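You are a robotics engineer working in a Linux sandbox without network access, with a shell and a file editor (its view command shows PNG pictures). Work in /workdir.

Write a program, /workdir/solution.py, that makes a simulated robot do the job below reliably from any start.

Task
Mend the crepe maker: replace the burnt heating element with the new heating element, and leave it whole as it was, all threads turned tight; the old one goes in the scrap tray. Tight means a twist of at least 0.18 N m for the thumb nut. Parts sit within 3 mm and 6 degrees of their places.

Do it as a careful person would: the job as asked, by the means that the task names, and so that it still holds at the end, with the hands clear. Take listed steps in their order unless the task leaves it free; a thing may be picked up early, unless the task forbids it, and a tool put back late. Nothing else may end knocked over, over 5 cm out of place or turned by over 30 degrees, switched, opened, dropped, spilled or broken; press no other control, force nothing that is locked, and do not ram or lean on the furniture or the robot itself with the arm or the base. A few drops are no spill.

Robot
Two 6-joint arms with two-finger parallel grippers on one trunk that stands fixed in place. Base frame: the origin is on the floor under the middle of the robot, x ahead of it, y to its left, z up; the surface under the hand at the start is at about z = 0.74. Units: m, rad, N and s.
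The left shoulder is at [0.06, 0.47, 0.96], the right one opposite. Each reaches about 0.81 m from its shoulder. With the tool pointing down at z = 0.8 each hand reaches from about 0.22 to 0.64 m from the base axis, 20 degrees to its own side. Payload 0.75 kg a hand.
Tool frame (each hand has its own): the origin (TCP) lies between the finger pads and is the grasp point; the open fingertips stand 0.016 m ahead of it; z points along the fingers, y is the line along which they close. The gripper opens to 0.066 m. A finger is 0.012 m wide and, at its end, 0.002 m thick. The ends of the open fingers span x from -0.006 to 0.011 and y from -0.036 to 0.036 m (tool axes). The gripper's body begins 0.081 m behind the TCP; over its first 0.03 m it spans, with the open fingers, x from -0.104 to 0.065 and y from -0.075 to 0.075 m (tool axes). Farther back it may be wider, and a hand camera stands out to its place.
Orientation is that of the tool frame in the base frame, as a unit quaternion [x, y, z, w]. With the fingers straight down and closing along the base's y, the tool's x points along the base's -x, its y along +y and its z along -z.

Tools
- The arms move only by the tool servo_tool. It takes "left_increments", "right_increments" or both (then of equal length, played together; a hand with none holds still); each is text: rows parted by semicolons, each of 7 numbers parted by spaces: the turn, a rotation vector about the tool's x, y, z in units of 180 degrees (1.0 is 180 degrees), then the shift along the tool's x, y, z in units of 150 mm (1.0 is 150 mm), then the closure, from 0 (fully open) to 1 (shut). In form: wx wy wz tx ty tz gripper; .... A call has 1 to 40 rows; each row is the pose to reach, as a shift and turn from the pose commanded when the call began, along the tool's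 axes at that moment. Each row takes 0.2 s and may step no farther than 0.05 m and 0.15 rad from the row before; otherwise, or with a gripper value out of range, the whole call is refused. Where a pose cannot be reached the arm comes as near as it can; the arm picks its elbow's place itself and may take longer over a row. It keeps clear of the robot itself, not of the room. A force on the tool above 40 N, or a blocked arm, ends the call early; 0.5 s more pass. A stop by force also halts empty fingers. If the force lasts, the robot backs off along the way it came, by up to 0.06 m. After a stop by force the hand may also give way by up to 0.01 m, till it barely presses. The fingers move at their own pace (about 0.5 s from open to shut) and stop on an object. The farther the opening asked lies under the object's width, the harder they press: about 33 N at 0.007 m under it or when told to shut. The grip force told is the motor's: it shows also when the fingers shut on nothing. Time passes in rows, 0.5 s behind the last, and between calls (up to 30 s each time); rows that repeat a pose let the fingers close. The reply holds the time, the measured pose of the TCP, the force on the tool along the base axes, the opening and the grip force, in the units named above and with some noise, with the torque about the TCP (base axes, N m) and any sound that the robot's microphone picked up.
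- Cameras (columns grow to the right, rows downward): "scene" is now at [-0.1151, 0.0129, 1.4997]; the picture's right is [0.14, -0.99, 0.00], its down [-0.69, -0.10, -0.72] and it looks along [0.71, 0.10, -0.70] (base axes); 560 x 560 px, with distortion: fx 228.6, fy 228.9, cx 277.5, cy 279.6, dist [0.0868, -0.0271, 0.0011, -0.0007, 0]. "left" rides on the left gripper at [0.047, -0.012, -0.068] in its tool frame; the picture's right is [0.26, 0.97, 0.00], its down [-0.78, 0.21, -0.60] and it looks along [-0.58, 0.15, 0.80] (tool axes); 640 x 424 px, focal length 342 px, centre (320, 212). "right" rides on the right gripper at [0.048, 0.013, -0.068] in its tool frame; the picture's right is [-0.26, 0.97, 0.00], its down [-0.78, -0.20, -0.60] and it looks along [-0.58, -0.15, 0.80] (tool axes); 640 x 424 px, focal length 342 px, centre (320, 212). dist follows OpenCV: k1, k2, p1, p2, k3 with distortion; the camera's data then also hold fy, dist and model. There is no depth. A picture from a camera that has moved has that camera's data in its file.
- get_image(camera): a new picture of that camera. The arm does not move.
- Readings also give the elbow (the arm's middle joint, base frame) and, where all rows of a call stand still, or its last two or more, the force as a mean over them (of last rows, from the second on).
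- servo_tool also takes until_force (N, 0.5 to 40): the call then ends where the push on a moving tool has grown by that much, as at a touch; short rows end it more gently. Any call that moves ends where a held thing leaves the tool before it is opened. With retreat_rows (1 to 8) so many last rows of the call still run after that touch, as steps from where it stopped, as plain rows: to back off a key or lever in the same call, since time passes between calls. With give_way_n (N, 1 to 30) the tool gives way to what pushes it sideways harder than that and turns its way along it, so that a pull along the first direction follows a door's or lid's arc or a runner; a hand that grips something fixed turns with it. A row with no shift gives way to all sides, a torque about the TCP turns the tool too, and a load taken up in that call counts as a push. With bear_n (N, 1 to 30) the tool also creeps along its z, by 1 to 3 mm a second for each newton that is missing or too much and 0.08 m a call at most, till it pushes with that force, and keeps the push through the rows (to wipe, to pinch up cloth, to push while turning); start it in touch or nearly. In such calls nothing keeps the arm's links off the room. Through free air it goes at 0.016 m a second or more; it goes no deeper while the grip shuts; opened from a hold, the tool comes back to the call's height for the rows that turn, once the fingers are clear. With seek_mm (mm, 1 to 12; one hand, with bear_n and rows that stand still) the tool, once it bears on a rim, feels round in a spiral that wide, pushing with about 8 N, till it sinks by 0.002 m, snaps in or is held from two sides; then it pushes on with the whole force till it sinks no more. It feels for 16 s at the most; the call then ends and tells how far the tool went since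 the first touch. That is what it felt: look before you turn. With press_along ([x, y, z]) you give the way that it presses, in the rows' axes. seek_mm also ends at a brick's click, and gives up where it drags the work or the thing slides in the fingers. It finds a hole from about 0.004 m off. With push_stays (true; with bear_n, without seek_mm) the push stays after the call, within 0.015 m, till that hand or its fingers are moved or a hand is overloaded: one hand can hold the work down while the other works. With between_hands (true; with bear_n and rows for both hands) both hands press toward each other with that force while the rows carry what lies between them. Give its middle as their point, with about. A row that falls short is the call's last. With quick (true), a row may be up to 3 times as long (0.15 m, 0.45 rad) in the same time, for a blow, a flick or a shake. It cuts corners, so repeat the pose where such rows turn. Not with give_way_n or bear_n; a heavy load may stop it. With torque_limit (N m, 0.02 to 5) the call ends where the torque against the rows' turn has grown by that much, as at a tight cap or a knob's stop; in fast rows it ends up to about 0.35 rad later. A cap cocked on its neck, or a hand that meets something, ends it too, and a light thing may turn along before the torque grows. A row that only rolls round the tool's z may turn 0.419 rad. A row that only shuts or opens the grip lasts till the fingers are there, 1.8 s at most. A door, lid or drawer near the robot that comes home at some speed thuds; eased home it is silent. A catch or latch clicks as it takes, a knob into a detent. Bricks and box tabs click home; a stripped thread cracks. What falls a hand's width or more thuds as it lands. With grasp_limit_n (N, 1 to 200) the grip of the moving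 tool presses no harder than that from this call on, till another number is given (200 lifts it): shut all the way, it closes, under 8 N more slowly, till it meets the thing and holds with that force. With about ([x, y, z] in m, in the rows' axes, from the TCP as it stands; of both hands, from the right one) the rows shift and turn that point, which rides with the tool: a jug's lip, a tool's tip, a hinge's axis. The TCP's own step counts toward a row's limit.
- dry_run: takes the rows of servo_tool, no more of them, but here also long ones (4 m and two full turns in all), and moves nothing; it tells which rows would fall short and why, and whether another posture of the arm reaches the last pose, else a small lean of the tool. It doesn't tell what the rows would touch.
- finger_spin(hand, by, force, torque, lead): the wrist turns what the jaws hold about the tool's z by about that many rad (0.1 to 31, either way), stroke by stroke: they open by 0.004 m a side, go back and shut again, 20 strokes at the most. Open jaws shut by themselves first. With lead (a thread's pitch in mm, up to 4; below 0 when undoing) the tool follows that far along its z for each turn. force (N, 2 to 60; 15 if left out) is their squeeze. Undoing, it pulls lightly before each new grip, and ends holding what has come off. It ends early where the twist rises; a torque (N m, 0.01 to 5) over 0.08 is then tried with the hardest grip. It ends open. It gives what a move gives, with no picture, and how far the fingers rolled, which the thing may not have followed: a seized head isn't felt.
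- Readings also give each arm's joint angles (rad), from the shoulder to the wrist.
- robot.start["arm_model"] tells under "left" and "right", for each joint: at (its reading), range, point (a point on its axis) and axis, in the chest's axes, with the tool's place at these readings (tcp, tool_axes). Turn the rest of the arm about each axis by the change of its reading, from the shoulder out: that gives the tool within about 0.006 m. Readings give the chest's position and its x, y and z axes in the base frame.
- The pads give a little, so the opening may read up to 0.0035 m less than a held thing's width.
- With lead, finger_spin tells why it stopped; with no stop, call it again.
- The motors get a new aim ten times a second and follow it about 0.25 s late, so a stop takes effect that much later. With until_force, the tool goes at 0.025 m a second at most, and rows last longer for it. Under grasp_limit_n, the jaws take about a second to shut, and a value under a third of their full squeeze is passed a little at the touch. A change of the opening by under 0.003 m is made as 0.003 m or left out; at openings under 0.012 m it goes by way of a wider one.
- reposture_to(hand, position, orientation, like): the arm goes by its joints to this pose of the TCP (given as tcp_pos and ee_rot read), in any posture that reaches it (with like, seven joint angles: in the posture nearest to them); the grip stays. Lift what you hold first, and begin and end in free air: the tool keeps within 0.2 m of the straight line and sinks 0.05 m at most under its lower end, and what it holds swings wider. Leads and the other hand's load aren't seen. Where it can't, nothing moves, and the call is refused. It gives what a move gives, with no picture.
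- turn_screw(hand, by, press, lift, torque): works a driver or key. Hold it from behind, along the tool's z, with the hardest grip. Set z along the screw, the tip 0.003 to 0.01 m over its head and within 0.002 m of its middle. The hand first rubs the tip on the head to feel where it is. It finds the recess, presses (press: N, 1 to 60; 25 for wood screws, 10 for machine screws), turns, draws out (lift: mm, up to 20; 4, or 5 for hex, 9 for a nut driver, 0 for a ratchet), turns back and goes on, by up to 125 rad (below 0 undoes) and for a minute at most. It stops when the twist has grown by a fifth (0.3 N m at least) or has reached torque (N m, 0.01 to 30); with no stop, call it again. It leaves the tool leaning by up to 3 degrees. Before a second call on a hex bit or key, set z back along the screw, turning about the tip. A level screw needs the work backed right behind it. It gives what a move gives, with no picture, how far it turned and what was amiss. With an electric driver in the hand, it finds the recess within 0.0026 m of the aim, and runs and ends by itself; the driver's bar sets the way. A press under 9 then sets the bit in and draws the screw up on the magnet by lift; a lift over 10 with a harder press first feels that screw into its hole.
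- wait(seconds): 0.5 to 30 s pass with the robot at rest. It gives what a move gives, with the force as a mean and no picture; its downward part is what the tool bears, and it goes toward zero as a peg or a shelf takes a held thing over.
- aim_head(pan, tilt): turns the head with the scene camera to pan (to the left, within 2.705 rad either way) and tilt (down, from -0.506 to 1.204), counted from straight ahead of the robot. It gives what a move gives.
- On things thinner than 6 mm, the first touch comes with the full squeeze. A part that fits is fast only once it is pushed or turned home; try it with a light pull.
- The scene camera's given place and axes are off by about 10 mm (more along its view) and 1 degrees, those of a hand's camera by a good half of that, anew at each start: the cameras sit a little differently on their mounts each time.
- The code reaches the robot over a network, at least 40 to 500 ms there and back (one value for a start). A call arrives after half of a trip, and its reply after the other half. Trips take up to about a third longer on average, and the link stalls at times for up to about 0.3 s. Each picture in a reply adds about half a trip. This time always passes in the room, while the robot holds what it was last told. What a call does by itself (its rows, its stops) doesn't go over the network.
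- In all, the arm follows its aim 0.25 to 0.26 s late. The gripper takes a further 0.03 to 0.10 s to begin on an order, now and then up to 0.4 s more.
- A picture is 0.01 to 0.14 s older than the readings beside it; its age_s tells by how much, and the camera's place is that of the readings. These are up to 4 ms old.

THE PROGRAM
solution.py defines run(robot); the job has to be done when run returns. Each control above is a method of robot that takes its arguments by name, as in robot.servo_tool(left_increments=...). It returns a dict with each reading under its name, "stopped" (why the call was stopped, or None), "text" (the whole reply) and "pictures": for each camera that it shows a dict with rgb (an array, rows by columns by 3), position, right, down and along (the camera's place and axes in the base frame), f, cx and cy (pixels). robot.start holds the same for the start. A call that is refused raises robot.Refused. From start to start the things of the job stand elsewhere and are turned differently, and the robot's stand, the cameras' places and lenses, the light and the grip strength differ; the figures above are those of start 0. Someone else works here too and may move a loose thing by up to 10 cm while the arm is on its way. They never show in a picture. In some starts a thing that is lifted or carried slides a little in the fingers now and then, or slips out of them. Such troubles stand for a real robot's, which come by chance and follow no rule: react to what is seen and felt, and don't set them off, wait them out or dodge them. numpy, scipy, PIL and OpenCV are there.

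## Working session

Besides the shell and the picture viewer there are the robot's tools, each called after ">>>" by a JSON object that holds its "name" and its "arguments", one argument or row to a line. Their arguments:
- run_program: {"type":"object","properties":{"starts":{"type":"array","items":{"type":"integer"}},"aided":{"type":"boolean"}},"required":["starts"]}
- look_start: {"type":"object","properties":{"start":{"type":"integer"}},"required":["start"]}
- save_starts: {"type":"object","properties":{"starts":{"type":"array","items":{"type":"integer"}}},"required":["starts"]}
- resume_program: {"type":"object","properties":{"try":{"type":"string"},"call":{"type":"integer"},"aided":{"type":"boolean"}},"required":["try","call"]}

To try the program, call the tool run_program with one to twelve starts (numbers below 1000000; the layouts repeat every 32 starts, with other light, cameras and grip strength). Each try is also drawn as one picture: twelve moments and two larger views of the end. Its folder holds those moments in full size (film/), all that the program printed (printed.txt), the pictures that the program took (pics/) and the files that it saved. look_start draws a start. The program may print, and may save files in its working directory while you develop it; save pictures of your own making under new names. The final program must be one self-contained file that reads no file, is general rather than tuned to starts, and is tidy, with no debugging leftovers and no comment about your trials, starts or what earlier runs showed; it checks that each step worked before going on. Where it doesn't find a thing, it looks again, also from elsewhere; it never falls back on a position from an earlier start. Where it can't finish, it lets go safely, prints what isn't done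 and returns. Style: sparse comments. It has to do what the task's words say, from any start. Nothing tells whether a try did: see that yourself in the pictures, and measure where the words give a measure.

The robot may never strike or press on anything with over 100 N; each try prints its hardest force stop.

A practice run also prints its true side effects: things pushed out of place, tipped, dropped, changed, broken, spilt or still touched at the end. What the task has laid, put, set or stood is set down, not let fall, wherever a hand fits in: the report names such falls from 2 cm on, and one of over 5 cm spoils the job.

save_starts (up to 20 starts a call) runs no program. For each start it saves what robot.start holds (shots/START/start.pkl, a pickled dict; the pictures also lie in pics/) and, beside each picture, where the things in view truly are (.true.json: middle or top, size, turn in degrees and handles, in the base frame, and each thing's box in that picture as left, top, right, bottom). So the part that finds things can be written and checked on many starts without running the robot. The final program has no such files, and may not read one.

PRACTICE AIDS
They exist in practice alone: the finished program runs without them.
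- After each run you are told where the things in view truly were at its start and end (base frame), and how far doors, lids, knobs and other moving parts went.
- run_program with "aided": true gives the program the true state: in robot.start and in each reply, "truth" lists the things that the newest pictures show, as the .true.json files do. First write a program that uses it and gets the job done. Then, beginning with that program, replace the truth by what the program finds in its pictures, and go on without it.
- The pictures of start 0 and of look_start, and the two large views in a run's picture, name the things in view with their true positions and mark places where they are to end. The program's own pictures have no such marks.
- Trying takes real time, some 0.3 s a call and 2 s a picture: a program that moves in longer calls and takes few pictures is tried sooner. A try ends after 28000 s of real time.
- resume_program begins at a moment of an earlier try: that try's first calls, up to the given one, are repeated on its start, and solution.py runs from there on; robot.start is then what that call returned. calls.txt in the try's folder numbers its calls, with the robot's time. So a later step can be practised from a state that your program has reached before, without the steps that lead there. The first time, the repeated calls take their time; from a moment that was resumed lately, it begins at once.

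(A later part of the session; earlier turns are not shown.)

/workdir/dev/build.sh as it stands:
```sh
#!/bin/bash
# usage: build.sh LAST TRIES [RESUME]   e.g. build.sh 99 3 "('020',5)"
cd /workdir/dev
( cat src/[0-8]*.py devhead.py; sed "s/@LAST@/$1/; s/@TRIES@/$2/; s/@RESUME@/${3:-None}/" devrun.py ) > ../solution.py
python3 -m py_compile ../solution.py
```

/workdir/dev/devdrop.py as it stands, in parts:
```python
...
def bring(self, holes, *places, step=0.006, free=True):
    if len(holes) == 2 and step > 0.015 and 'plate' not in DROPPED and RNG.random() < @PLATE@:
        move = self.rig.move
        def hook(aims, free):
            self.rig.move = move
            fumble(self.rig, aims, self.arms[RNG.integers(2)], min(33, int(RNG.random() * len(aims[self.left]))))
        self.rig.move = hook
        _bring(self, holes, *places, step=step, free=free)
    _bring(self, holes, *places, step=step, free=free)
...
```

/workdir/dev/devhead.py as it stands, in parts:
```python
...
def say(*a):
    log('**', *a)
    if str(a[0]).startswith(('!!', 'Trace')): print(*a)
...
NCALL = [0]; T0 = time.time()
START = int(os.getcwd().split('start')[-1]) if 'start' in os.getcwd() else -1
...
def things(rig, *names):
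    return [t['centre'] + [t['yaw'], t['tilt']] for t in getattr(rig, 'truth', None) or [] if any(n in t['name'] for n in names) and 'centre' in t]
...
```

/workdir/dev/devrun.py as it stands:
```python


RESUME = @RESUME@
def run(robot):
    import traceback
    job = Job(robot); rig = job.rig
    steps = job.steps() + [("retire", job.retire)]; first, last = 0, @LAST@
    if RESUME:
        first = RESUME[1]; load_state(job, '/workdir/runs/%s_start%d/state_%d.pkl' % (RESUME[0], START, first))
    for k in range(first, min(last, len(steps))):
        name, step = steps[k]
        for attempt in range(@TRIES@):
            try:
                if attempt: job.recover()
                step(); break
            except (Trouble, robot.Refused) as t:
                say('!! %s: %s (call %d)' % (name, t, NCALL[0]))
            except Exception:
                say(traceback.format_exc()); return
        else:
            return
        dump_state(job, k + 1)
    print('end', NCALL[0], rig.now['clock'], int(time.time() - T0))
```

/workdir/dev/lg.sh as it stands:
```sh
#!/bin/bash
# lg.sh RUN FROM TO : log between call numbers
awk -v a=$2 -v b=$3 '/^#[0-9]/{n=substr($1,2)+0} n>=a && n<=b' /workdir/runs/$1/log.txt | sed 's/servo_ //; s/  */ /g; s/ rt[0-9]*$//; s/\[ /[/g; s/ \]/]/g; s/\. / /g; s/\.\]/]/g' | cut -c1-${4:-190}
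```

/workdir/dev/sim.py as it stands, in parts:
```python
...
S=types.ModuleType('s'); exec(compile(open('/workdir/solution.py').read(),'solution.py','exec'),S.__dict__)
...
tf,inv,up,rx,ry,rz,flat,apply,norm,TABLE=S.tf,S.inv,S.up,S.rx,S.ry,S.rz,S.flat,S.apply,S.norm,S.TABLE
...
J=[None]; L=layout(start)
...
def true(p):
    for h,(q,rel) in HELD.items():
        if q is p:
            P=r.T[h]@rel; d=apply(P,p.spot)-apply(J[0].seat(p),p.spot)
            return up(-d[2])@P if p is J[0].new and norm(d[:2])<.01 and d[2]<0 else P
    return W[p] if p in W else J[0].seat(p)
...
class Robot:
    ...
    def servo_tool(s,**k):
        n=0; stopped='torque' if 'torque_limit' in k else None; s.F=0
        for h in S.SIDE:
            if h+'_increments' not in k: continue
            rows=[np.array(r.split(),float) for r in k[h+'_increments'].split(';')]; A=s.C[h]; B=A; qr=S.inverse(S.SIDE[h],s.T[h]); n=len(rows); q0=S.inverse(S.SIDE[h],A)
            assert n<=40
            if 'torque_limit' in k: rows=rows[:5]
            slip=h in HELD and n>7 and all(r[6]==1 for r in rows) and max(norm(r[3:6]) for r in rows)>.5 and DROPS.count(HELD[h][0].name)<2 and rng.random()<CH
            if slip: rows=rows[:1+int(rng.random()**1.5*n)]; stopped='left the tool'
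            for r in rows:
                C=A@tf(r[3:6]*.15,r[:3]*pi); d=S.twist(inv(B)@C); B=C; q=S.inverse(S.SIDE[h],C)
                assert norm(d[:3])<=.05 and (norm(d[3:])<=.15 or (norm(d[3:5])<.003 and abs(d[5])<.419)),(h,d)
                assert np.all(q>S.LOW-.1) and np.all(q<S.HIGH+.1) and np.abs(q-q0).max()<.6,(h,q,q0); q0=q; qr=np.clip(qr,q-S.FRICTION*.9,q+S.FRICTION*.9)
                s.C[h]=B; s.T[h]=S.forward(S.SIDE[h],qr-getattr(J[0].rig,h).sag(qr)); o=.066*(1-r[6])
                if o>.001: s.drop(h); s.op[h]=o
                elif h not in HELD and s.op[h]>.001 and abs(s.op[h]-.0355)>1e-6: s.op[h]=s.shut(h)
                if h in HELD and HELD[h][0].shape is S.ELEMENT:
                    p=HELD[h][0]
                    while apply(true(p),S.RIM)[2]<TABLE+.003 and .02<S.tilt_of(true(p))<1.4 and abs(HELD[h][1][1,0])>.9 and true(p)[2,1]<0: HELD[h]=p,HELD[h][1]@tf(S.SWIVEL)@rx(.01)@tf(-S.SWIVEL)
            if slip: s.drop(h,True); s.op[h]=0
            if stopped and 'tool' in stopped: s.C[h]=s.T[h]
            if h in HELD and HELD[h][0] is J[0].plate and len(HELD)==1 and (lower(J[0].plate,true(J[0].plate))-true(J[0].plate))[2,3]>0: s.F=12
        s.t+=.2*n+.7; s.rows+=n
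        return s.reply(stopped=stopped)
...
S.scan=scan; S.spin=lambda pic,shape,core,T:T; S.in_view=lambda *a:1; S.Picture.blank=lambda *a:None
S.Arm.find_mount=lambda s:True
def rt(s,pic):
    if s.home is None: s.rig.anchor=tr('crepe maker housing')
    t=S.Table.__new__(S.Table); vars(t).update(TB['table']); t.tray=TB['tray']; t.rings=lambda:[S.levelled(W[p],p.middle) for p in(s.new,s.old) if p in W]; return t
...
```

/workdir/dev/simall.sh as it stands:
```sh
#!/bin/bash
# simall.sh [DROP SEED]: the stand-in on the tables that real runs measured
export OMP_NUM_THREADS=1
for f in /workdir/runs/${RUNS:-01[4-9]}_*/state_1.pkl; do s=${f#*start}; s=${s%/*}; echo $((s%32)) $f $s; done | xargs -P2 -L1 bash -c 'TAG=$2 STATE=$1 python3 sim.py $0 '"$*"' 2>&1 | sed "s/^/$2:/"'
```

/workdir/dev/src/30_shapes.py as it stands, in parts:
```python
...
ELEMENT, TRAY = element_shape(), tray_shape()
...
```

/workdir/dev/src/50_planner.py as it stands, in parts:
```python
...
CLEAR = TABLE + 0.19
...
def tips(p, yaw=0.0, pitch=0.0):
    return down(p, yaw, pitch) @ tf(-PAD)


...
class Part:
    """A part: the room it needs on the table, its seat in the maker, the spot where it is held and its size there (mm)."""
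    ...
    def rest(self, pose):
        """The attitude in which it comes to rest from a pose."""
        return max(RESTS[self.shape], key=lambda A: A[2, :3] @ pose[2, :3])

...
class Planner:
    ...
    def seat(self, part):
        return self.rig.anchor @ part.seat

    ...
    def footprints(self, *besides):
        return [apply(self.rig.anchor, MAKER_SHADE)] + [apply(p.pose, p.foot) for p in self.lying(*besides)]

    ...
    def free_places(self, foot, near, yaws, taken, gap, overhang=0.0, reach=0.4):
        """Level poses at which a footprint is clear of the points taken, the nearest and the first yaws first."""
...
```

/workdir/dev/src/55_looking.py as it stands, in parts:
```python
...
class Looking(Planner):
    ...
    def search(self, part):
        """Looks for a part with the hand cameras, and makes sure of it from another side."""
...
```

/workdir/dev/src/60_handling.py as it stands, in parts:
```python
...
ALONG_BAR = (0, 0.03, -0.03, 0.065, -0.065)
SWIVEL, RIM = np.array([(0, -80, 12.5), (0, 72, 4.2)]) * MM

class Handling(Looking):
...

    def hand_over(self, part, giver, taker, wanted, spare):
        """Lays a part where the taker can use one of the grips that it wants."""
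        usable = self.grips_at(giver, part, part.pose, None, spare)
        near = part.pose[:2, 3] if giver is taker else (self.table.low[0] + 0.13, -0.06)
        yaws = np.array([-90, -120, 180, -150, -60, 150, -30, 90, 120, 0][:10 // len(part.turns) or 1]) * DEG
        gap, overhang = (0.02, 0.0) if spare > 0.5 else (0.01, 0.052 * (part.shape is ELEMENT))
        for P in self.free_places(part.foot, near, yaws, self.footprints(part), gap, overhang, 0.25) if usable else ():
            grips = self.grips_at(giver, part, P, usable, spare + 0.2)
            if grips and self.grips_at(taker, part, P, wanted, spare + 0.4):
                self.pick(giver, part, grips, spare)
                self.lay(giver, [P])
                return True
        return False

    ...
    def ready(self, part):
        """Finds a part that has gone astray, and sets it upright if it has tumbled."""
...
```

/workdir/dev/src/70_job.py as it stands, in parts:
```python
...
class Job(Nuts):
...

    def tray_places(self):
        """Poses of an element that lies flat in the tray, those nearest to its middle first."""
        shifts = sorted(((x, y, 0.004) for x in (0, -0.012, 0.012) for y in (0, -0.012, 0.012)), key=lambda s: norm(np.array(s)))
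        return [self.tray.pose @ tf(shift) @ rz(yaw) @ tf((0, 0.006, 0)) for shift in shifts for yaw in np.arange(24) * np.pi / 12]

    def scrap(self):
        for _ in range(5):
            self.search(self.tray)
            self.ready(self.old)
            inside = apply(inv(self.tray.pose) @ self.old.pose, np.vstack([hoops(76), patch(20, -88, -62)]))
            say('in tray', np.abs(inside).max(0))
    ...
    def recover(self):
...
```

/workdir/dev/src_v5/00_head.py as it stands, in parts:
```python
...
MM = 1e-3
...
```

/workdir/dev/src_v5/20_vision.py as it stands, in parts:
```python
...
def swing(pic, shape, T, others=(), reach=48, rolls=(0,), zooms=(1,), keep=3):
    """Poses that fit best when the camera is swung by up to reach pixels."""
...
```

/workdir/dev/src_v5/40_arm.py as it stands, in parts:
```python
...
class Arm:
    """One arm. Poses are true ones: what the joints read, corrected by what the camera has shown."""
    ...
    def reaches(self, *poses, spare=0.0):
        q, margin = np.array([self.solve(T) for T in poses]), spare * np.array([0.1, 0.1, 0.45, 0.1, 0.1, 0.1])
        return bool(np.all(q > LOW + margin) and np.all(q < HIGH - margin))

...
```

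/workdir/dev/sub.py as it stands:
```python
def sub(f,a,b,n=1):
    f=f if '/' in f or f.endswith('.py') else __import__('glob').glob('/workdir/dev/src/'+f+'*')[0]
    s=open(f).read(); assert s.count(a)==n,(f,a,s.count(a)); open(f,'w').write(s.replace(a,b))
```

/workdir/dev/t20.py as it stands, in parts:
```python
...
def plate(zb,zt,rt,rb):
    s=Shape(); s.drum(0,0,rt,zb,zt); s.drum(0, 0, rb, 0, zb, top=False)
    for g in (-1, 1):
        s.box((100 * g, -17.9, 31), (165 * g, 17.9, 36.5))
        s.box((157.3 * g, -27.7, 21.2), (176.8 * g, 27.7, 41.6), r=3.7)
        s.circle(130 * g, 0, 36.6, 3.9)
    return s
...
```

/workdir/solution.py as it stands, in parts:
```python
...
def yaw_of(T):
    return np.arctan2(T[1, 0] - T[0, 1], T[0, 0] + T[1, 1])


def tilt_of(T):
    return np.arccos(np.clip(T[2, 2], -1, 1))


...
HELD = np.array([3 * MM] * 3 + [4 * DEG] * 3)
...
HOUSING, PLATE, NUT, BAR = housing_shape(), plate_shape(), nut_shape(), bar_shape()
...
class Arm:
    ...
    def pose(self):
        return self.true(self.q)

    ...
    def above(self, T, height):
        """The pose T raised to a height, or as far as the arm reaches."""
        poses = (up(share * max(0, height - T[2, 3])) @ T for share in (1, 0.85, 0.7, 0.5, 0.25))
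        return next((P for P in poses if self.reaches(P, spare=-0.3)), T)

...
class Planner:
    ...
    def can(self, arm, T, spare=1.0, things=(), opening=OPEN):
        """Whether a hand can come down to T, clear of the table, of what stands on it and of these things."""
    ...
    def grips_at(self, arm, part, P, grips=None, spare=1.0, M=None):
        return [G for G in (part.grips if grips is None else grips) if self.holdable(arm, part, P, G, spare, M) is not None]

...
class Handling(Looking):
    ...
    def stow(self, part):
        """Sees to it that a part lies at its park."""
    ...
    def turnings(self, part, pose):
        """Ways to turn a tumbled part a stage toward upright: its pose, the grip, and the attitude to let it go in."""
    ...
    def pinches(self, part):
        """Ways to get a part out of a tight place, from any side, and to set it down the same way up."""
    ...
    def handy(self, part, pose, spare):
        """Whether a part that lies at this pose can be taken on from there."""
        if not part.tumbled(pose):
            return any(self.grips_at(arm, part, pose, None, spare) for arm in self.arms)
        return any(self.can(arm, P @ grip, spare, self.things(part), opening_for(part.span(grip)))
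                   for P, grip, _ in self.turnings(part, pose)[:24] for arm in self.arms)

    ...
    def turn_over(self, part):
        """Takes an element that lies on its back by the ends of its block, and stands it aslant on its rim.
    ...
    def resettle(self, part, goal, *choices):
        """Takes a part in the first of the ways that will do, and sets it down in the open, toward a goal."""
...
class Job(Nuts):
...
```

```bash
cd /workdir/dev; cat > /tmp/e.py <<'EOF'
from sub import sub
sub('sim.py','''S.Arm.find_mount=lambda s:True
''','''S.Arm.find_mount=lambda s:True
_p=S.Arm.pressing; S.Arm.pressing=lambda s,T,f:_p(s,T,f if f[2]>0 else 0*f)
''')
sub('60','''        """Lays a part where the taker can use one of the grips that it wants."""
''','''        """Lays a part, on the table or else on the fitted plate, where the taker can use one of the grips that it wants."""
''')
sub('60','''        gap, overhang = (0.02, 0.0) if spare > 0.5 else (0.01, 0.052 * (part.shape is ELEMENT))
        for P in self.free_places(part.foot, near, yaws, self.footprints(part), gap, overhang, 0.25) if usable else ():
''','''        places = list(self.free_places(part.foot, near, yaws, self.footprints(part), 0.02, 0.0, 0.25))
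        if self.plate.fitted and giver is not taker:
            places += [flat(*apply(self.seat(self.plate), PLATE_TOP), yaw) for yaw in yaws]
        for P in places if usable else ():
''')
sub('60','''SWIVEL, RIM =''','''PLATE_TOP = 42.8 * MM * Z
SWIVEL, RIM =''')
EOF
python3 - < /tmp/e.py; ./build.sh 99 6; JIT=0.008 ./simall.sh > /tmp/o.txt; grep -c 'left out: \[\]' /tmp/o.txt; grep -v 'left out: \[\]' /tmp/o.txt | cut -c1-150 | awk -F'(' '!s[$1]++' | head -20; awk '/left out/{printf "%s %s %s | ", $1,$(NF-7),$(NF-5)}' /tmp/o.txt
```

```text
4
32:0 !! plug the new element in: the new element does not go home (call 222)
32:0 left out: ['new element', 'left thumb nut', 'right thumb nut', 'plate', 'inner thumb nut', 'clamp bar'] 608 s [387] [152] 0 drops cpu 7
34:2 !! plug the new element in: the new element does not go home (call 216)
34:2 left out: ['new element', 'left thumb nut', 'right thumb nut', 'plate', 'inner thumb nut', 'clamp bar'] 616 s [381] [149] 0 drops cpu 8
35:end 455 774.5999999999996 7
39:7 !! plug the new element in: the new element does not go home (call 229)
39:7 left out: ['new element', 'left thumb nut', 'right thumb nut', 'plate', 'inner thumb nut', 'clamp bar'] 624 s [414] [163] 0 drops cpu 11
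41:9 !! plug the new element in: the new element does not go home (call 224)
41:9 left out: ['new element', 'left thumb nut', 'right thumb nut', 'plate', 'inner thumb nut', 'clamp bar'] 620 s [409] [163] 0 drops cpu 8
44:12 !! plug the new element in: the new element does not go home (call 224)
44:12 left out: ['new element', 'left thumb nut', 'right thumb nut', 'plate', 'inner thumb nut', 'clamp bar'] 615 s [405] [161] 0 drops cpu 8
45:13 !! plug the new element in: the new element does not go home (call 236)
45:13 left out: ['new element', 'left thumb nut', 'right thumb nut', 'plate', 'inner thumb nut', 'clamp bar'] 657 s [417] [162] 0 drops cpu 8
48:end 447 727.3999999999996 9
53:21 !! plug the new element in: the new element does not go home (call 227)
53:21 left out: ['new element', 'left thumb nut', 'right thumb nut', 'plate', 'inner thumb nut', 'clamp bar'] 619 s [394] [153] 0 drops cpu 8
58:26 !! plug the new element in: the new element does not go home (call 223)
58:26 left out: ['new element', 'left thumb nut', 'right thumb nut', 'plate', 'inner thumb nut', 'clamp bar'] 612 s [396] [156] 0 drops cpu 8
62:30 !! plug the new element in: the new element does not go home (call 220)
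62:30 left out: ['new element', 'left thumb nut', 'right thumb nut', 'plate', 'inner thumb nut', 'clamp bar'] 606 s [385] [149] 0 drops cpu 7
32:0 608 [387] | 34:2 616 [381] | 35:3 775 [455] | 39:7 624 [414] | 41:9 620 [409] | 44:12 615 [405] | 45:13 657 [417] | 48:16 727 [447] | 53:21 619 [394] | 58:26 612 [396] | 62:30 606 [385] | 65:1 617 [399] | 68:4 794 [526] | 69:5 583 [407] | 50:18 580 [472] | 70:6 616 [389] | 101:5 581 [405] | 74:10 778 [456] | 75:11 625 [399] | 78:14 622 [400] | 83:19 628 [404] | 85:21 625 [408] | 86:22 600 [377] | 89:25 610 [396] | 91:27 621 [402] | 95:31 602 [393] | 97:1 617 [397] | 82:18 596 [483] | 
```

```bash
cd /workdir/dev; grep -E 'push' /tmp/sim_start97/log.txt | head -5; grep -B12 -m1 'push' /tmp/sim_start97/log.txt | cut -c1-120;  grep -E '^(50|82):' /tmp/o.txt | cut -c1-150 | sed -n '1p;7,8p'
```

```text
** push 8 [0, 0, 0] [2.  2.2 3.6] 
** push 16 [0, 0, 0] [2.  2.2 3.6] 
** push 24 [0, 0, 0] [2.  2.2 3.6] 
** push 30 [0, 0, 0] [2.  2.2 3.6] 
** push 35 [0, 0, 0] [2.  2.2 3.6] 
load 1.00 200 18 [-0.  0.  0.  0.  0.  0.] tilt 0.2
maker 1.00 200 12 [0. 0. 0. 0. 0. 0.] [ 0.  0.  0.  0. -0. -0.]
aim [array([-0.4, -0.4, -2. ])] [array([ 0.,  0.,  0., -0., -0., -0.])]
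#211 419.3 servo_ left=2 L[336.2 230.7 838.1] F[0, 0, 0] T[0, 0, np.float64(0.5)] op 25.7/0   rt5
#212 pic 77 left
load 1.00 200 18 [ 0. -0. -0. -0. -0. -0.] tilt 1.3
maker 1.00 200 12 [0. 0. 0. 0. 0. 0.] [ 0.  0. -0.  0.  0.  0.]
sunk [array([-1.2, -1.5,  6.1])] [[0, 0, 0]]
#213 420.6 servo_ left=3 L[339.6 227.8 835.7] F[0, 0, 0] T[0, 0, np.float64(0.5)] op 25.7/0   rt5
#214 pic 78 left
load 1.00 200 18 [-0.  0.  0.  0.  0.  0.] tilt 0.5
maker 1.00 200 12 [0. 0. 0. 0. 0. 0.] [ 0.  0. -0.  0.  0.  0.]
** push 8 [0, 0, 0] [2.  2.2 3.6] 
50:18 !! lay the new element ready: the new element cannot be laid aside (call 102)
50:18 left out: ['new element'] 580 s [472] [155] 0 drops cpu 64
82:18 !! lay the new element ready: the new element cannot be laid aside (call 113)
```

```bash
cd /workdir/dev; cat > /tmp/e.py <<'EOF'
from sub import sub
sub('sim.py','f if f[2]>0 else 0*f','f if f[2]>0 else -8*S.Z')
sub('60','''    def hand_over(self, part, giver, taker, wanted, spare):
        """Lays a part, on the table or else on the fitted plate, where the taker can use one of the grips that it wants."""
''','''    def tray_places(self):
        """Poses of an element that lies flat in the tray, those nearest to its middle first."""
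        if self.tray.astray:
            self.search(self.tray)
        shifts = sorted(((x, y, 0.004) for x in (0, -0.012, 0.012) for y in (0, -0.012, 0.012)), key=lambda s: norm(np.array(s)))
        return [self.tray.pose @ tf(shift) @ rz(yaw) @ tf((0, 0.006, 0)) for shift in shifts for yaw in np.arange(24) * np.pi / 12]

    def hand_over(self, part, giver, taker, wanted, spare):
        """Lays a part where the taker can use one of the grips that it wants: in the tray if the table has no room."""
''')
sub('60','''        places = list(self.free_places(part.foot, near, yaws, self.footprints(part), 0.02, 0.0, 0.25))
        if self.plate.fitted and giver is not taker:
            places += [flat(*apply(self.seat(self.plate), PLATE_TOP), yaw) for yaw in yaws]
''','''        places = list(self.free_places(part.foot, near, yaws, self.footprints(part), 0.01 + 0.01 * spare, 0.02 * (spare < 0.5), 0.25))
        if part is self.new and usable and giver is not taker and spare < 0.5:
            places += self.tray_places()
''')
sub('60','''PLATE_TOP = 42.8 * MM * Z
''','')
sub('70','''    def tray_places(self):
        """Poses of an element that lies flat in the tray, those nearest to its middle first."""
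        shifts = sorted(((x, y, 0.004) for x in (0, -0.012, 0.012) for y in (0, -0.012, 0.012)), key=lambda s: norm(np.array(s)))
        return [self.tray.pose @ tf(shift) @ rz(yaw) @ tf((0, 0.006, 0)) for shift in shifts for yaw in np.arange(24) * np.pi / 12]

''','')
EOF
python3 - < /tmp/e.py; cat > rep.sh <<'EOF'
#!/bin/bash
echo "ok $(grep -c 'left out: \[\]' /tmp/o.txt) of $(grep -c 'left out' /tmp/o.txt)"; grep -vE 'left out: \[\]|:end ' /tmp/o.txt | cut -c1-150 | awk -F'(' '!s[$1]++' | head -${1:-14}
EOF
chmod +x rep.sh; ./build.sh 99 6; JIT=0.008 ./simall.sh > /tmp/o.txt; ./rep.sh; awk '/left out/{printf "%s %s %s | ", $1,$(NF-7),$(NF-5)}' /tmp/o.txt
```

```text
ok 28 of 28
45:13 !! put the plate back: the plate is not down in its seat (call 339)
68:4 !! put the plate back: the plate is not down in its seat (call 321)
32:0 715 [427] | 34:2 693 [410] | 35:3 775 [455] | 39:7 727 [439] | 41:9 718 [438] | 44:12 715 [439] | 45:13 836 [510] | 48:16 727 [447] | 50:18 713 [418] | 53:21 780 [468] | 58:26 719 [437] | 62:30 683 [413] | 65:1 721 [433] | 68:4 794 [526] | 69:5 688 [427] | 70:6 728 [430] | 101:5 681 [417] | 74:10 779 [456] | 75:11 750 [452] | 78:14 727 [436] | 83:19 724 [430] | 82:18 784 [461] | 85:21 732 [433] | 89:25 690 [410] | 86:22 714 [420] | 91:27 723 [424] | 95:31 714 [434] | 97:1 721 [433] | 
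```

```bash
cd /workdir/dev; grep -E 'seated plate' /tmp/sim_start45/log.txt /tmp/sim_start68/log.txt | head -5;  for seed in 1 2; do FLIP=0.6 JIT=0.008 RUNS='01[67]' ./simall.sh 0.25 $seed > /tmp/o.txt; ./rep.sh 12; grep -l 'turn over' /tmp/sim_start{65,68,69,50,70,101,74,75,78,82,83,85,86,89,91,95,97}/log.txt | wc -l; done
```

```text
/tmp/sim_start45/log.txt:** seated plate 0.20 [0. 0. 0. 0. 0. 0.] [0. 0. 0.]
/tmp/sim_start45/log.txt:** seated plate 1.00 [0. 0. 0. 0. 0. 0.] [-0.  0.  0.]
/tmp/sim_start45/log.txt:** seated plate 1.00 [0. 0. 0. 0. 0. 0.] [-0.  0.  0.]
/tmp/sim_start68/log.txt:** seated plate 0.20 [ 0.  0. -0.  0.  0.  0.] [ 0.  0. -0.]
/tmp/sim_start68/log.txt:** seated plate 0.20 [-0. -0. -0.  0.  0.  0.] [-0. -0. -0.]
ok 15 of 16
78:14 !! take the clamp bar off: the clamp bar is out of reach (call 355)
78:14 left out: ['new element', 'left thumb nut', 'right thumb nut', 'plate', 'inner thumb nut', 'clamp bar'] 723 s [370] [126] 6 drops cpu 13
9
ok 14 of 16
68:4 !! put the plate back: a pose is out of reach of the left arm (call 426)
68:4 left out: ['left thumb nut', 'right thumb nut', 'plate'] 767 s [454] [155] 5 drops cpu 23
82:18 !! lay the new element ready: the new element cannot be laid aside (call 153)
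82:18 left out: ['new element'] 492 s [375] [124] 2 drops cpu 108
11
```

```bash
cd /workdir/dev; grep -E 'DROP|!!|found|turn' /tmp/sim_start82/log.txt | cut -c1-130 | head -12;  grep -E '^#' /tmp/sim_start82/log.txt | grep -E 'op 2[0-9]|op 39' | sed -n '1,60p' | awk '{print $1,$4,$5,$6,$7,$8,$(NF-1)}' | sed -n '1~3p' | head -16; echo; grep -E 'DROP|!!|found|seated plate' /tmp/sim_start68/log.txt | cut -c1-130 | tail -12
```

```text
found new element [ 467.4 -370.   740.     0.     0.    80. ]
found scrap tray [ 489.6 -105.9  740.     0.     0.    -2.3]
DROP new element [544. -26.  13.] tilt 173
** !! lay the new element ready: the new element has slipped out of the fingers (call 63)
found new element [ 371.1 -309.9  756.8  -66.5  164.1  -10. ]
DROP new element [567.  -6.   4.] tilt 0
** !! lay the new element ready: the new element has slipped out of the fingers (call 76)
found new element [ 393.4 -331.3  739.5    0.     0.    73.2]
** !! lay the new element ready: the new element cannot be laid aside (call 153)
** !! lay the new element ready: the new element cannot be laid aside (call 227)
** !! lay the new element ready: the new element cannot be laid aside (call 301)
** !! lay the new element ready: the new element cannot be laid aside (call 375)
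#36 right=1 R[ 544. -384.2 764.5] 39.8/0
#41 right=3 R[ 422.4 -359.1 765.7] 39.8/0
#51 right=13 R[ 422.8 -359. 780.2] 39.8/0
#61 right=3 R[ 423.5 -358.8 794.4] 39.8/0
#85 right=1 R[ 467.7 -353.6 764. 39.8/0
#90 right=3 R[ 422.5 -358.2 765.7] 39.8/0
#100 right=13 R[ 422.6 -358.1 780.2] 39.8/0
#110 right=3 R[ 423.3 -357.9 794.4] 39.8/0
#121 right=1 R[ 422.6 -358.2 763.5] 39.8/0
#126 right=3 R[ 422.6 -358.2 765.2] 39.8/0
#136 right=13 R[ 422.7 -358.1 780.2] 39.8/0
#146 right=3 R[ 423.5 -357.9 794.5] 39.8/0
#159 right=1 R[ 422.9 -358. 764.1] 39.8/0
#164 right=3 R[ 422.8 -358.1 765.9] 39.8/0
#174 right=13 R[ 422.6 -358.1 780.2] 39.8/0
#184 right=3 R[ 423.3 -357.9 794.4] 39.8/0

** !! pull the burnt element out: the burnt element has slipped out of the fingers (call 279)
found burnt element [450.7 413.2 739.5   0.    0.  -68.2]
DROP inner thumb nut [-337. -227.   12.] tilt 0
** !! screw the inner thumb nut tight: the inner thumb nut has slipped out of the fingers (call 353)
found inner thumb nut [478.4 565.6 740.    0.    0.   -2.2]
** !! put the plate back: the plate has slipped out of the fingers (call 408)
found plate [ 505.4  161.3  841.    -0.    -0.  -122.7]
** !! put the plate back: a pose is out of reach of the left arm (call 426)
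** !! put the plate back: a pose is out of reach of the left arm (call 433)
** !! put the plate back: a pose is out of reach of the left arm (call 440)
** !! put the plate back: a pose is out of reach of the left arm (call 447)
** !! put the plate back: a pose is out of reach of the left arm (call 454)
```

```bash
cd /workdir/dev; ./lg.sh 017_start85 526 548 150 | grep -vE '^maker|pic '; ./lg.sh 017_start82 40 75 130 | grep -E 'op 2[0-9]|op 3[0-9]|spot|^table|load' | head -20
```

```text
spot burnt element 0.94 480 [2.4 -0.9 -1.2 0.7 1 -1.2]
#527 1015.1 left=4 L[504.1 610.1 762.8] F[1.1, -0.6, 1.7] T[0.03, 0.08, 0.03] op 54.3/0
#528 1016.1 left=1 L[504 610.1 762.3] F[0.8, 0.3, 4.2] T[0.04, 0.14, 0.0] op 39.5/31
#529 1017.3 left=3 L[500.6 609.2 785.5] F[-0.5, -0.5, -4.8] T[-0.01, 0.01, 0.1] op 39.5/31
load 0.96 367 18 [-0 0.1 1.3 1 0.5 0.2] tilt 0.3
#531 1024.6 left=31 L[578.9 535 783.2] F[-2.0, -0.7, 1.1] T[-0.05, 0.1, 0.02] op 39.5/31
load 0.93 355 18 [-0.2 -0 0.4 0.3 -0.1 0.2] tilt 0.6
#533 1026.2 left=3 L[581 534.4 767.8] F[-9.2, -1.3, 0.2] T[-0.02, 0.08, 0.0] op 39.5/31
#534 1027.2 left=1 L[582.8 534.5 767.7] F[-5.3, -2.0, 1.4] T[0.03, 0.13, 0.0] op 57.8/0
#535 1028.6 left=4 L[582.9 534.3 800.9] F[0.7, 0.3, -3.4] T[0.03, -0.08, -0.1] op 57.8/0
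spot burnt element 0.83 393 [2.4 1 -2.2 0.8 0 -0]
#537 1034.8 left=26 L[196.4 698.8 990.1] F[2.4, 4.3, 1.5] T[0.03, 0.06, -0.08] op 57.8/0
#538 1040.7 right=26 R[582 -293.3 961.9] F[-9.9, -3.4, -2.2] T[0.02, -0.06, 0.07] op 65.7/0
seek scrap tray 0.89 289 shown 0.94 gap -18.9 [713 -261 738] tilt 3
found scrap tray [713.3 -261.2 726.8 0 0 90.5]
** in tray [0.9488 0.1995 0.0103]
#540 1049.2 right=26 R[201.8 -698 982.5] F[3.2, -3.3, -0.4] T[-0.01, -0.06, -0.01] op 65.7/0
#541 1055.0 left=26 L[583 533.3 801.3] F[0.1, -0.2, 2.5] T[-0.09, 0.1, 0.03] op 54.7/0
spot burnt element 0.86 399 [0.2 0.4 1 0.6 -0.1 -0.1]
#543 1057.1 left=4 L[582.4 535.1 761.8] F[-0.2, -0.7, 3.2] T[0.07, 0.18, -0.06] op 54.7/0
#544 1057.9 left=1 L[582.3 535.1 761.8] F[-4.1, 0.2, 2.8] T[0.01, -0.15, -0.05] op 54.7/0
#545 1058.6 left=1 L[582.3 535.1 761.8] F[-5.2, -0.4, 4.6] T[0.11, -0.2, 0.04] op 54.7/0
#546 1060.1 left=1 L[582.7 534.5 761.7] F[6.7, 0.9, 6.7] T[0.03, 0.56, -0.05] op 39.5/31
#547 1061.3 left=3 L[579.2 534.1 782.4] F[0.9, -0.2, -5.9] T[-0.04, -0.1, -0.1] op 39.5/31
load 0.95 354 18 [0.1 -0.4 1.5 1 0.3 0.2] tilt 1.6
#41 99.8 right=20 R[535.5 -373.4 806.3] F[0.8, -0.1, 2.5] T[0.04, 0.12, 0.07] op 39.9/0
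spot new element 0.92 470 [0.5 2.4 0.1 0.1 0.1 -0.2]
#43 101.9 right=5 R[532.5 -384.2 764.4] F[1.1, 0.7, 3.2] T[0.04, 0.09, 0.04] op 39.9/0
#44 102.9 right=1 R[532.3 -384.4 764] F[-1.7, -0.2, 4.3] T[0.06, 0.08, 0.05] op 25.8/33
#45 104.1 right=3 R[529.4 -385.1 787.3] F[-0.2, 0.8, -5.5] T[0.0, -0.13, -0.06] op 25.8/33
load 0.89 339 18 [0.4 -0.3 1 0.3 0.2 -0.1] tilt 1.4
#47 110.7 right=28 R[280.7 8.6 779.8] F[-0.7, -0.4, 1.3] T[-0.01, 0.08, 0.02] op 25.8/33
load 0.92 345 18 [0.3 -0.2 -2.4 -0.1 0 -0.1] tilt 1.6
#49 112.2 right=2 R[286.1 8.5 769.8] F[-4.0, -8.8, 0.4] T[0.07, -0.02, -0.05] op 25.8/32
spot new element 0.92 472 [-3.4 0.8 -0.7 -0.9 -0.7 -0.6]
spot new element 0.92 421 [0.3 1.2 1.7 0.4 -0.3 -0.7]
spot new element 0.92 424 [-3.1 -1.3 1.1 0.4 -0.5 0.4]
#63 141.2 left=1 L[285.8 7 768] F[-0.6, 3.3, 1.7] T[0.13, 0.0, 0.08] op 25.8/34
#64 142.4 left=3 L[283.7 8.4 789.3] F[-0.2, 0.2, -6.1] T[0.01, -0.05, 0.05] op 25.8/33
load 0.85 292 18 [0.5 2.6 0.4 0.7 -0.2 -0.2] tilt 0.9
#66 150.8 left=36 L[445.7 512.9 775.4] F[-0.2, 0.4, 1.3] T[-0.06, -0.01, -0.03] op 25.8/33
load 0.82 293 18 [-0.8 -0.5 -1.9 -1.1 -0.9 0.4] tilt 2.3
#68 152.3 left=2 L[446.4 521.3 766.9] F[-6.1, -3.2, 2.4] T[-0.04, -0.03, -0.04] op 25.8/33
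spot new element 0.94 435 [-0.8 -1.1 0 -0.6 -0.7 0.2]
#72 160.4 left=22 L[375.1 371.5 900.9] F[1.1, 1.3, 2.6] T[-0.01, 0.08, -0.04] op 39.9/0
```

```bash
cd /workdir/dev; cat > /tmp/e.py <<'EOF'
from sub import sub
sub('50','''        self.tray = Part('scrap tray',''','''        for element in (self.old, self.new):
            element.grips += [tips(element.heart, np.pi / 2, pitch) for pitch in (0.35, 0.55, 0.7)]
        self.tray = Part('scrap tray',''')
EOF
python3 - < /tmp/e.py; awk '/^#41[0-9]/{p=1} p' /tmp/sim_start68/log.txt | grep -vE '^maker' | cut -c1-100 | sed -n '8,32p'
```

```text
#417 722.6 servo_ right=23 R[ 200.  -699.7  990. ] F[0, 0, 0] T[0, 0, 0.5] op 0.0/0   rt22
#418 726.1 servo_ left=14 L[456.3 168.3 997.2] F[0, 0, 0] T[0, 0, np.float64(0.0)] op 66.0/0   rt22
#419 pic 144 left
seek plate 1.00 200 shown 1.00 gap 1.0 [505. 161. 874.] tilt 0
#420 728.8 servo_ left=10 L[ 406.   112.3 1075.1] F[0, 0, 0] T[0, 0, np.float64(0.0)] op 66.0/0   rt
#421 pic 145 left
seek plate 1.00 200 shown 1.00 gap 1.0 [505. 161. 874.] tilt 0
found plate [ 505.4  161.3  841.    -0.    -0.  -122.7]
#422 737.1 servo_ right=38 R[406.6   9.  955.1] F[0, 0, 0] T[0, 0, np.float64(0.0)] op 66.0/0   rt22
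#423 pic 146 right
spot plate 1.00 200 [0. 0. 0. 0. 0. 0.]
#424 738.8 servo_ right=5 R[412.6  17.  907.5] F[0, 0, 0] T[0, 0, np.float64(0.0)] op 66.0/0   rt22
#425 pic 147 right
spot plate 1.00 200 [ 0.  0.  0.  0. -0.  0.]
#426 739.9 servo_ right=2 R[414.9  20.1 886.7] F[0, 0, 0] T[0, 0, np.float64(0.0)] op 66.0/0   rt22
** !! put the plate back: a pose is out of reach of the left arm (call 426)
#427 741.0 servo_ left=2 right=2 L[ 406.   112.3 1075.1] F[0, 0, 0] T[0, 0, np.float64(0.0)] op 66.0
#428 742.7 servo_ right=5 R[411.4  15.5 931.1] F[0, 0, 0] T[0, 0, np.float64(0.0)] op 66.0/0   rt22
#429 744.0 servo_ right=3 R[406.5   8.8 956. ] F[0, 0, 0] T[0, 0, np.float64(0.0)] op 66.0/0   rt22
#430 pic 148 right
spot plate 1.00 200 [ 0.  0. -0.  0. -0.  0.]
#431 745.7 servo_ right=5 R[412.7  17.2 906.9] F[0, 0, 0] T[0, 0, np.float64(0.0)] op 66.0/0   rt22
#432 pic 149 right
spot plate 1.00 200 [ 0. -0.  0. -0. -0.  0.]
#433 746.8 servo_ right=2 R[414.9  20.2 886.7] F[0, 0, 0] T[0, 0, np.float64(0.0)] op 66.0/0   rt22
```

```bash
cd /workdir/dev; cat > /tmp/e.py <<'EOF'
from sub import sub
sub('70','''            self.search(plate)
        if plate.fitted:''','''            self.search(plate)
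            self.rest(*self.arms)
        if plate.fitted:''')
sub('70','''            arm.swing(plate.pose @ grip @ up(-0.07), CLEAR)
''','''            over = plate.pose @ grip @ up(-0.035)
            arm.swing(over @ up(-0.035 * arm.reaches(over @ up(-0.035))), CLEAR)
''')
EOF
python3 - < /tmp/e.py; ./build.sh 99 6; export OMP_NUM_THREADS=1; TAG=78 FLIP=0.6 JIT=0.008 STATE=/workdir/runs/017_start78/state_1.pkl python3 sim.py 14 0.25 1 | cut -c1-150 | tail -2; grep -E 'DROP|found' /tmp/sim_start78/log.txt | tail -2;  for seed in 2 3; do FLIP=0.6 JIT=0.008 RUNS='01[67]' ./simall.sh 0.25 $seed > /tmp/o.txt; ./rep.sh 12; done
```

```text
14 !! take the clamp bar off: the clamp bar is out of reach (call 373)
14 left out: ['new element', 'left thumb nut', 'right thumb nut', 'plate', 'inner thumb nut', 'clamp bar'] 747 s [373] [126] 6 drops cpu 15
found clamp bar [662.2 560.9 740.    0.    0.   89. ]
found clamp bar [662.2 560.9 740.    0.    0.   89. ]
ok 15 of 16
82:18 !! lay the new element ready: the new element cannot be laid aside (call 153)
82:18 left out: ['new element'] 492 s [375] [124] 2 drops cpu 118
ok 13 of 16
75:11 !! plug the new element in: a pose is out of reach of the left arm (call 304)
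75:there is no place within reach for the new element
75:11 left out: ['new element', 'left thumb nut', 'right thumb nut', 'plate', 'inner thumb nut', 'clamp bar'] 673 s [396] [123] 3 drops cpu 10
82:18 !! put the plate back: the plate is not down in its seat (call 501)
85:21 !! pull the burnt element out: the burnt element is out of reach (call 271)
85:21 left out: ['new element', 'left thumb nut', 'right thumb nut', 'plate', 'inner thumb nut', 'clamp bar'] 540 s [291] [96] 3 drops cpu 32
89:25 !! plug the new element in: a pose is out of reach of the left arm (call 295)
89:there is no place within reach for the new element
89:25 left out: ['new element', 'left thumb nut', 'right thumb nut', 'plate', 'inner thumb nut', 'clamp bar'] 629 s [364] [110] 3 drops cpu 12
```

```bash
cd /workdir/dev; for s in 75 89 85; do echo == $s; grep -E 'DROP|found|!!|turn|^table' /tmp/sim_start$s/log.txt | cut -c1-150 | tail -12 | head -9; done; grep -B14 -m1 'out of reach of' /tmp/sim_start75/log.txt | cut -c1-110 | grep -v '^maker'
```

```text
== 75
** !! plug the new element in: the new element has slipped out of the fingers (call 278)
found new element [ 477.4  462.8  760.8  -77.3 -158.8    9.7]
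found new element [ 700.6  535.   756.8  -46.1 -171.8   10.5]
** !! plug the new element in: a pose is out of reach of the left arm (call 304)
found new element [ 699.9  535.7  756.8  -45.9 -171.9   10.5]
** !! plug the new element in: a pose is out of reach of the left arm (call 327)
found new element [ 699.2  536.4  756.8  -45.7 -171.9   10.5]
** !! plug the new element in: a pose is out of reach of the left arm (call 350)
found new element [ 698.5  537.1  756.8  -45.5 -172.    10.5]
== 89
found new element [ 505.9  300.6  816.8 -119.3 -128.1    7.8]
DROP new element [-162.  103.   46.] tilt 149
** !! plug the new element in: the new element has slipped out of the fingers (call 269)
found new element [ 621.9  316.3  789.7    2.4 -157.9   35.4]
found new element [ 775.4  490.3  756.8  -88.1 -152.6    9.3]
** !! plug the new element in: a pose is out of reach of the left arm (call 295)
found new element [ 774.5  491.   756.8  -87.9 -152.8    9.3]
** !! plug the new element in: a pose is out of reach of the left arm (call 318)
found new element [ 773.7  491.8  756.8  -87.6 -152.9    9.4]
== 85
DROP burnt element [-168.  207.   13.] tilt 173
** !! pull the burnt element out: the burnt element has slipped out of the fingers (call 266)
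found burnt element [ 650.6  411.4  756.8  -83.5 -155.4    9.5]
** !! pull the burnt element out: the burnt element is out of reach (call 271)
found burnt element [ 650.6  411.4  756.8  -83.5 -155.4    9.5]
** !! pull the burnt element out: the burnt element is out of reach (call 276)
found burnt element [ 650.6  411.4  756.8  -83.5 -155.4    9.5]
** !! pull the burnt element out: the burnt element is out of reach (call 281)
found burnt element [ 650.6  411.4  756.8  -83.5 -155.4    9.5]
#298 pic 101 left
seek new element 1.00 200 shown 1.00 gap 0.0 [700. 535. 753.] tilt 173
found new element [ 700.6  535.   756.8  -46.1 -171.8   10.5]
#299 566.8 servo_ left=11 L[646.3 443.  798.5] F[0, 0, 0] T[0, 0, np.float64(0.0)] op 54.8/0   rt7
#300 pic 102 left
spot new element 1.00 200 [-0.  0.  0. -0. -0.  0.]
#301 568.3 servo_ left=4 L[658.9 462.6 764.4] F[0, 0, 0] T[0, 0, np.float64(0.0)] op 54.8/0   rt7
#302 569.2 servo_ left=1 L[658.9 462.6 764.4] F[0, 0, 0] T[0, 0, np.float64(0.0)] op 39.8/0   rt7
#303 570.5 servo_ left=3 L[659.3 462.4 795.7] F[0, 0, 0] T[0, 0, np.float64(0.0)] op 39.8/0   rt7
#304 pic 103 left
load 1.00 200 18 [ 0.  0. -0. -0.  0. -0.] tilt 173.0
** !! plug the new element in: a pose is out of reach of the left arm (call 304)
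```

```bash
cd /workdir/dev; cat > /tmp/post.py <<'EOF'
j=J[0]; a=j.left
_c=S.Arm.checked
def ch(s,joints):
    if np.isnan(joints).any(): print(np.round(joints,2)[::2]); import traceback; print([f.name for f in traceback.extract_stack()][-5:])
    return _c(s,joints)
S.Arm.checked=ch
try: j.recover()
except S.Trouble as t: print(t)
try: j.ready(j.new)
except S.Trouble as t: print(t)
EOF
export OMP_NUM_THREADS=1; POST=/tmp/post.py TAG=75 FLIP=0.6 JIT=0.008 STATE=/workdir/runs/017_start75/state_1.pkl python3 sim.py 11 0.25 3 | cut -c1-150 | sed -n '/left out/,$p' | head -40
```

```text
11 left out: ['new element', 'left thumb nut', 'right thumb nut', 'plate', 'inner thumb nut', 'clamp bar'] 673 s [396] [123] 3 drops cpu 10
there is no place within reach for the new element
[[ 0.18  0.9   1.04 -0.63  1.08  1.51]
 [ 0.18  0.82  0.99 -0.59  1.19  1.43]
 [ 0.18  0.78  0.88 -0.56  1.32  1.34]
 [ 0.18  0.78  0.68 -0.55  1.48  1.23]
 [ 0.16  0.88  0.36 -0.46  1.67  1.15]
 [  nan   nan   nan   nan   nan   nan]
 [  nan   nan   nan   nan   nan   nan]
 [  nan   nan   nan   nan   nan   nan]
 [  nan   nan   nan   nan   nan   nan]
 [  nan   nan   nan   nan   nan   nan]
 [  nan   nan   nan   nan   nan   nan]
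 [  nan   nan   nan   nan   nan   nan]
 [  nan   nan   nan   nan   nan   nan]
 [-0.23  1.05  0.35  1.09  1.39  1.79]
 [-0.25  1.02  0.56  1.21  1.31  1.66]
 [-0.25  1.06  0.67  1.25  1.26  1.51]
 [-0.25  1.09  0.69  1.27  1.24  1.46]]
['carry', 'swing', 'route', 'eased', 'ch']
a pose is out of reach of the left arm
```

```bash
cd /workdir/dev; cat > /tmp/e.py <<'EOF'
from sub import sub
sub('40','''                poses = [up(max(0, min(A[2, 3], B[2, 3]) - T[2, 3])) @ T for T in poses]
''','''                poses = [self.above(T, min(A[2, 3], B[2, 3])) for T in poses]
''')
EOF
python3 - < /tmp/e.py
cat > devflip.py <<'EOF'


# deliberate flip of the burnt element, to practise turning it over
_steps = Job.steps
def fliptest(job):
    part = job.old
    job.turnings = lambda p, pose: [(pose, tips(SWIVEL, np.pi / 2, 0.7) @ up(0.006), None)]
    try:
        for _ in range(3):
            if part.astray: job.search(part)
            ok = job.turn_over(part); say('!! FLIPPED', ok, NCALL[0])
            if ok: break
            job.handy = lambda p, pose, spare: Job.handy(job, p, pose, spare) and job.can(job.left, pose @ job.turnings(p, pose)[0][1], 0.7, job.things(p), 0.058)
            job.resettle(part, part.park, job.pinches(part)); del job.handy
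    except (Trouble, job.rig.robot.Refused) as t:
        say('!! flip failed', t); job.recover()
    finally:
        del job.turnings; vars(job).pop('handy', None)
    for k in range(4):
        try:
            if k: job.recover()
            elif START % 2:
                job.search(part)
                job.handy = lambda p, pose, spare: bool(job.grips_at(job.left, p, flat(*pose[:3, 3], yaw_of(pose @ ry(np.pi))), p.upright, 0.7)) and not Job.handy(job, p, pose, 0.2)
                try: job.resettle(part, part.park, job.pinches(part)); say('!! REYAWED')
                finally: del job.handy
            job.stow(part); say('!! RIGHTED', NCALL[0]); return
        except (Trouble, job.rig.robot.Refused) as t:
            say('!! righting: %s (call %d)' % (t, NCALL[0]))
    job.recover()
def steps(job):
    s = _steps(job); name, step = s[9]; done = []
    def both():
        if not done: done.append(1); fliptest(job)
        step()
    s[9] = name, both
    return s
Job.steps = steps
EOF
cat > buildf.sh <<'EOF'
#!/bin/bash
# usage: buildf.sh PLATE [RESUME] [LAST]
cd /workdir/dev
( cat src/[0-8]*.py devhead.py; sed "s/@CHANCE@/0/; s/@PLATE@/$1/; s/@SEED@/1/" devdrop.py; cat devflip.py; sed "s/@LAST@/${3:-99}/; s/@TRIES@/6/; s/@RESUME@/${2:-None}/" devrun.py ) > ../solution.py
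python3 -m py_compile ../solution.py
EOF
chmod +x buildf.sh; ./build.sh 99 6;  FLIP=0.6 JIT=0.008 RUNS='01[67]' ./simall.sh 0.25 3 > /tmp/o.txt; ./rep.sh 12
cat > /tmp/e.py <<'EOF'
from sub import sub
sub('sim.py','''                    while apply(true(p),S.RIM)[2]<TABLE+.003 and .02<S.tilt_of(true(p))<1.4 and abs(HELD[h][1][1,0])>.9 and true(p)[2,1]<0: HELD[h]=p,HELD[h][1]@tf(S.SWIVEL)@rx(.01)@tf(-S.SWIVEL)
''','''                    while apply(true(p),S.RIM)[2]<TABLE+.003 and abs(HELD[h][1][1,0])>.9 and true(p)[2,1]<-.02: HELD[h]=p,HELD[h][1]@tf(S.SWIVEL)@rx(.01*np.sign(true(p)[2,2]))@tf(-S.SWIVEL)
''')
EOF
python3 - < /tmp/e.py; ./buildf.sh 0;  RUNS='01[67]' ./simall.sh > /tmp/o.txt; ./rep.sh 60 | cut -c1-90 | tr '\n' '|'
```

```text
ok 15 of 16
82:18 !! put the plate back: the plate is not down in its seat (call 501)
85:21 !! pull the burnt element out: the burnt element is out of reach (call 271)
85:21 left out: ['new element', 'left thumb nut', 'right thumb nut', 'plate', 'inner thumb nut', 'clamp bar'] 540 s [291] [96] 3 drops cpu 36
ok 16 of 16|65:1 !! FLIPPED False 198|65:1 !! FLIPPED True 224|65:1 !! REYAWED|65:1 !! RIGHTED 288|68:4 !! FLIPPED False 194|68:4 !! FLIPPED True 220|68:4 !! RIGHTED 254|69:5 !! FLIPPED False 195|69:5 !! FLIPPED True 221|69:5 !! REYAWED|69:5 !! RIGHTED 285|70:6 !! FLIPPED True 214|70:6 !! RIGHTED 248|101:5 !! FLIPPED False 195|101:5 !! FLIPPED True 221|101:5 !! REYAWED|101:5 !! RIGHTED 285|74:10 !! FLIPPED False 211|74:10 !! FLIPPED True 237|74:10 !! RIGHTED 286|75:11 !! FLIPPED False 210|75:11 !! FLIPPED True 236|75:11 !! REYAWED|75:11 !! RIGHTED 300|78:14 !! FLIPPED True 213|78:14 !! RIGHTED 247|82:18 !! FLIPPED False 199|82:18 !! FLIPPED True 225|82:18 !! RIGHTED 259|82:18 !! put the plate back: the plate is not down in its seat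 (call 388)|83:19 !! FLIPPED False 197|83:19 !! FLIPPED True 223|83:19 !! REYAWED|83:19 !! RIGHTED 287|86:22 !! FLIPPED False 195|86:22 !! FLIPPED True 221|86:22 !! RIGHTED 255|85:21 !! FLIPPED False 203|85:21 !! FLIPPED True 229|85:21 !! REYAWED|85:21 !! RIGHTED 305|89:25 !! FLIPPED False 195|89:25 !! FLIPPED True 221|89:25 !! REYAWED|89:25 !! RIGHTED 285|91:27 !! FLIPPED False 198|91:27 !! FLIPPED True 224|91:27 !! REYAWED|91:27 !! RIGHTED 288|95:31 !! FLIPPED False 194|95:31 !! FLIPPED True 220|95:31 !! REYAWED|95:31 !! RIGHTED 284|97:1 !! FLIPPED False 198|97:1 !! FLIPPED True 224|97:1 !! REYAWED|97:1 !! RIGHTED 288|
```

```bash
cd /workdir/dev; sed -i "s/if len(holes) == 2 and step > 0.015 and/if len(holes) == 2 and self.new.fitted and step > 0.015 and/" devdrop.py; ./buildf.sh 0.15
```

```text
(no output)
```

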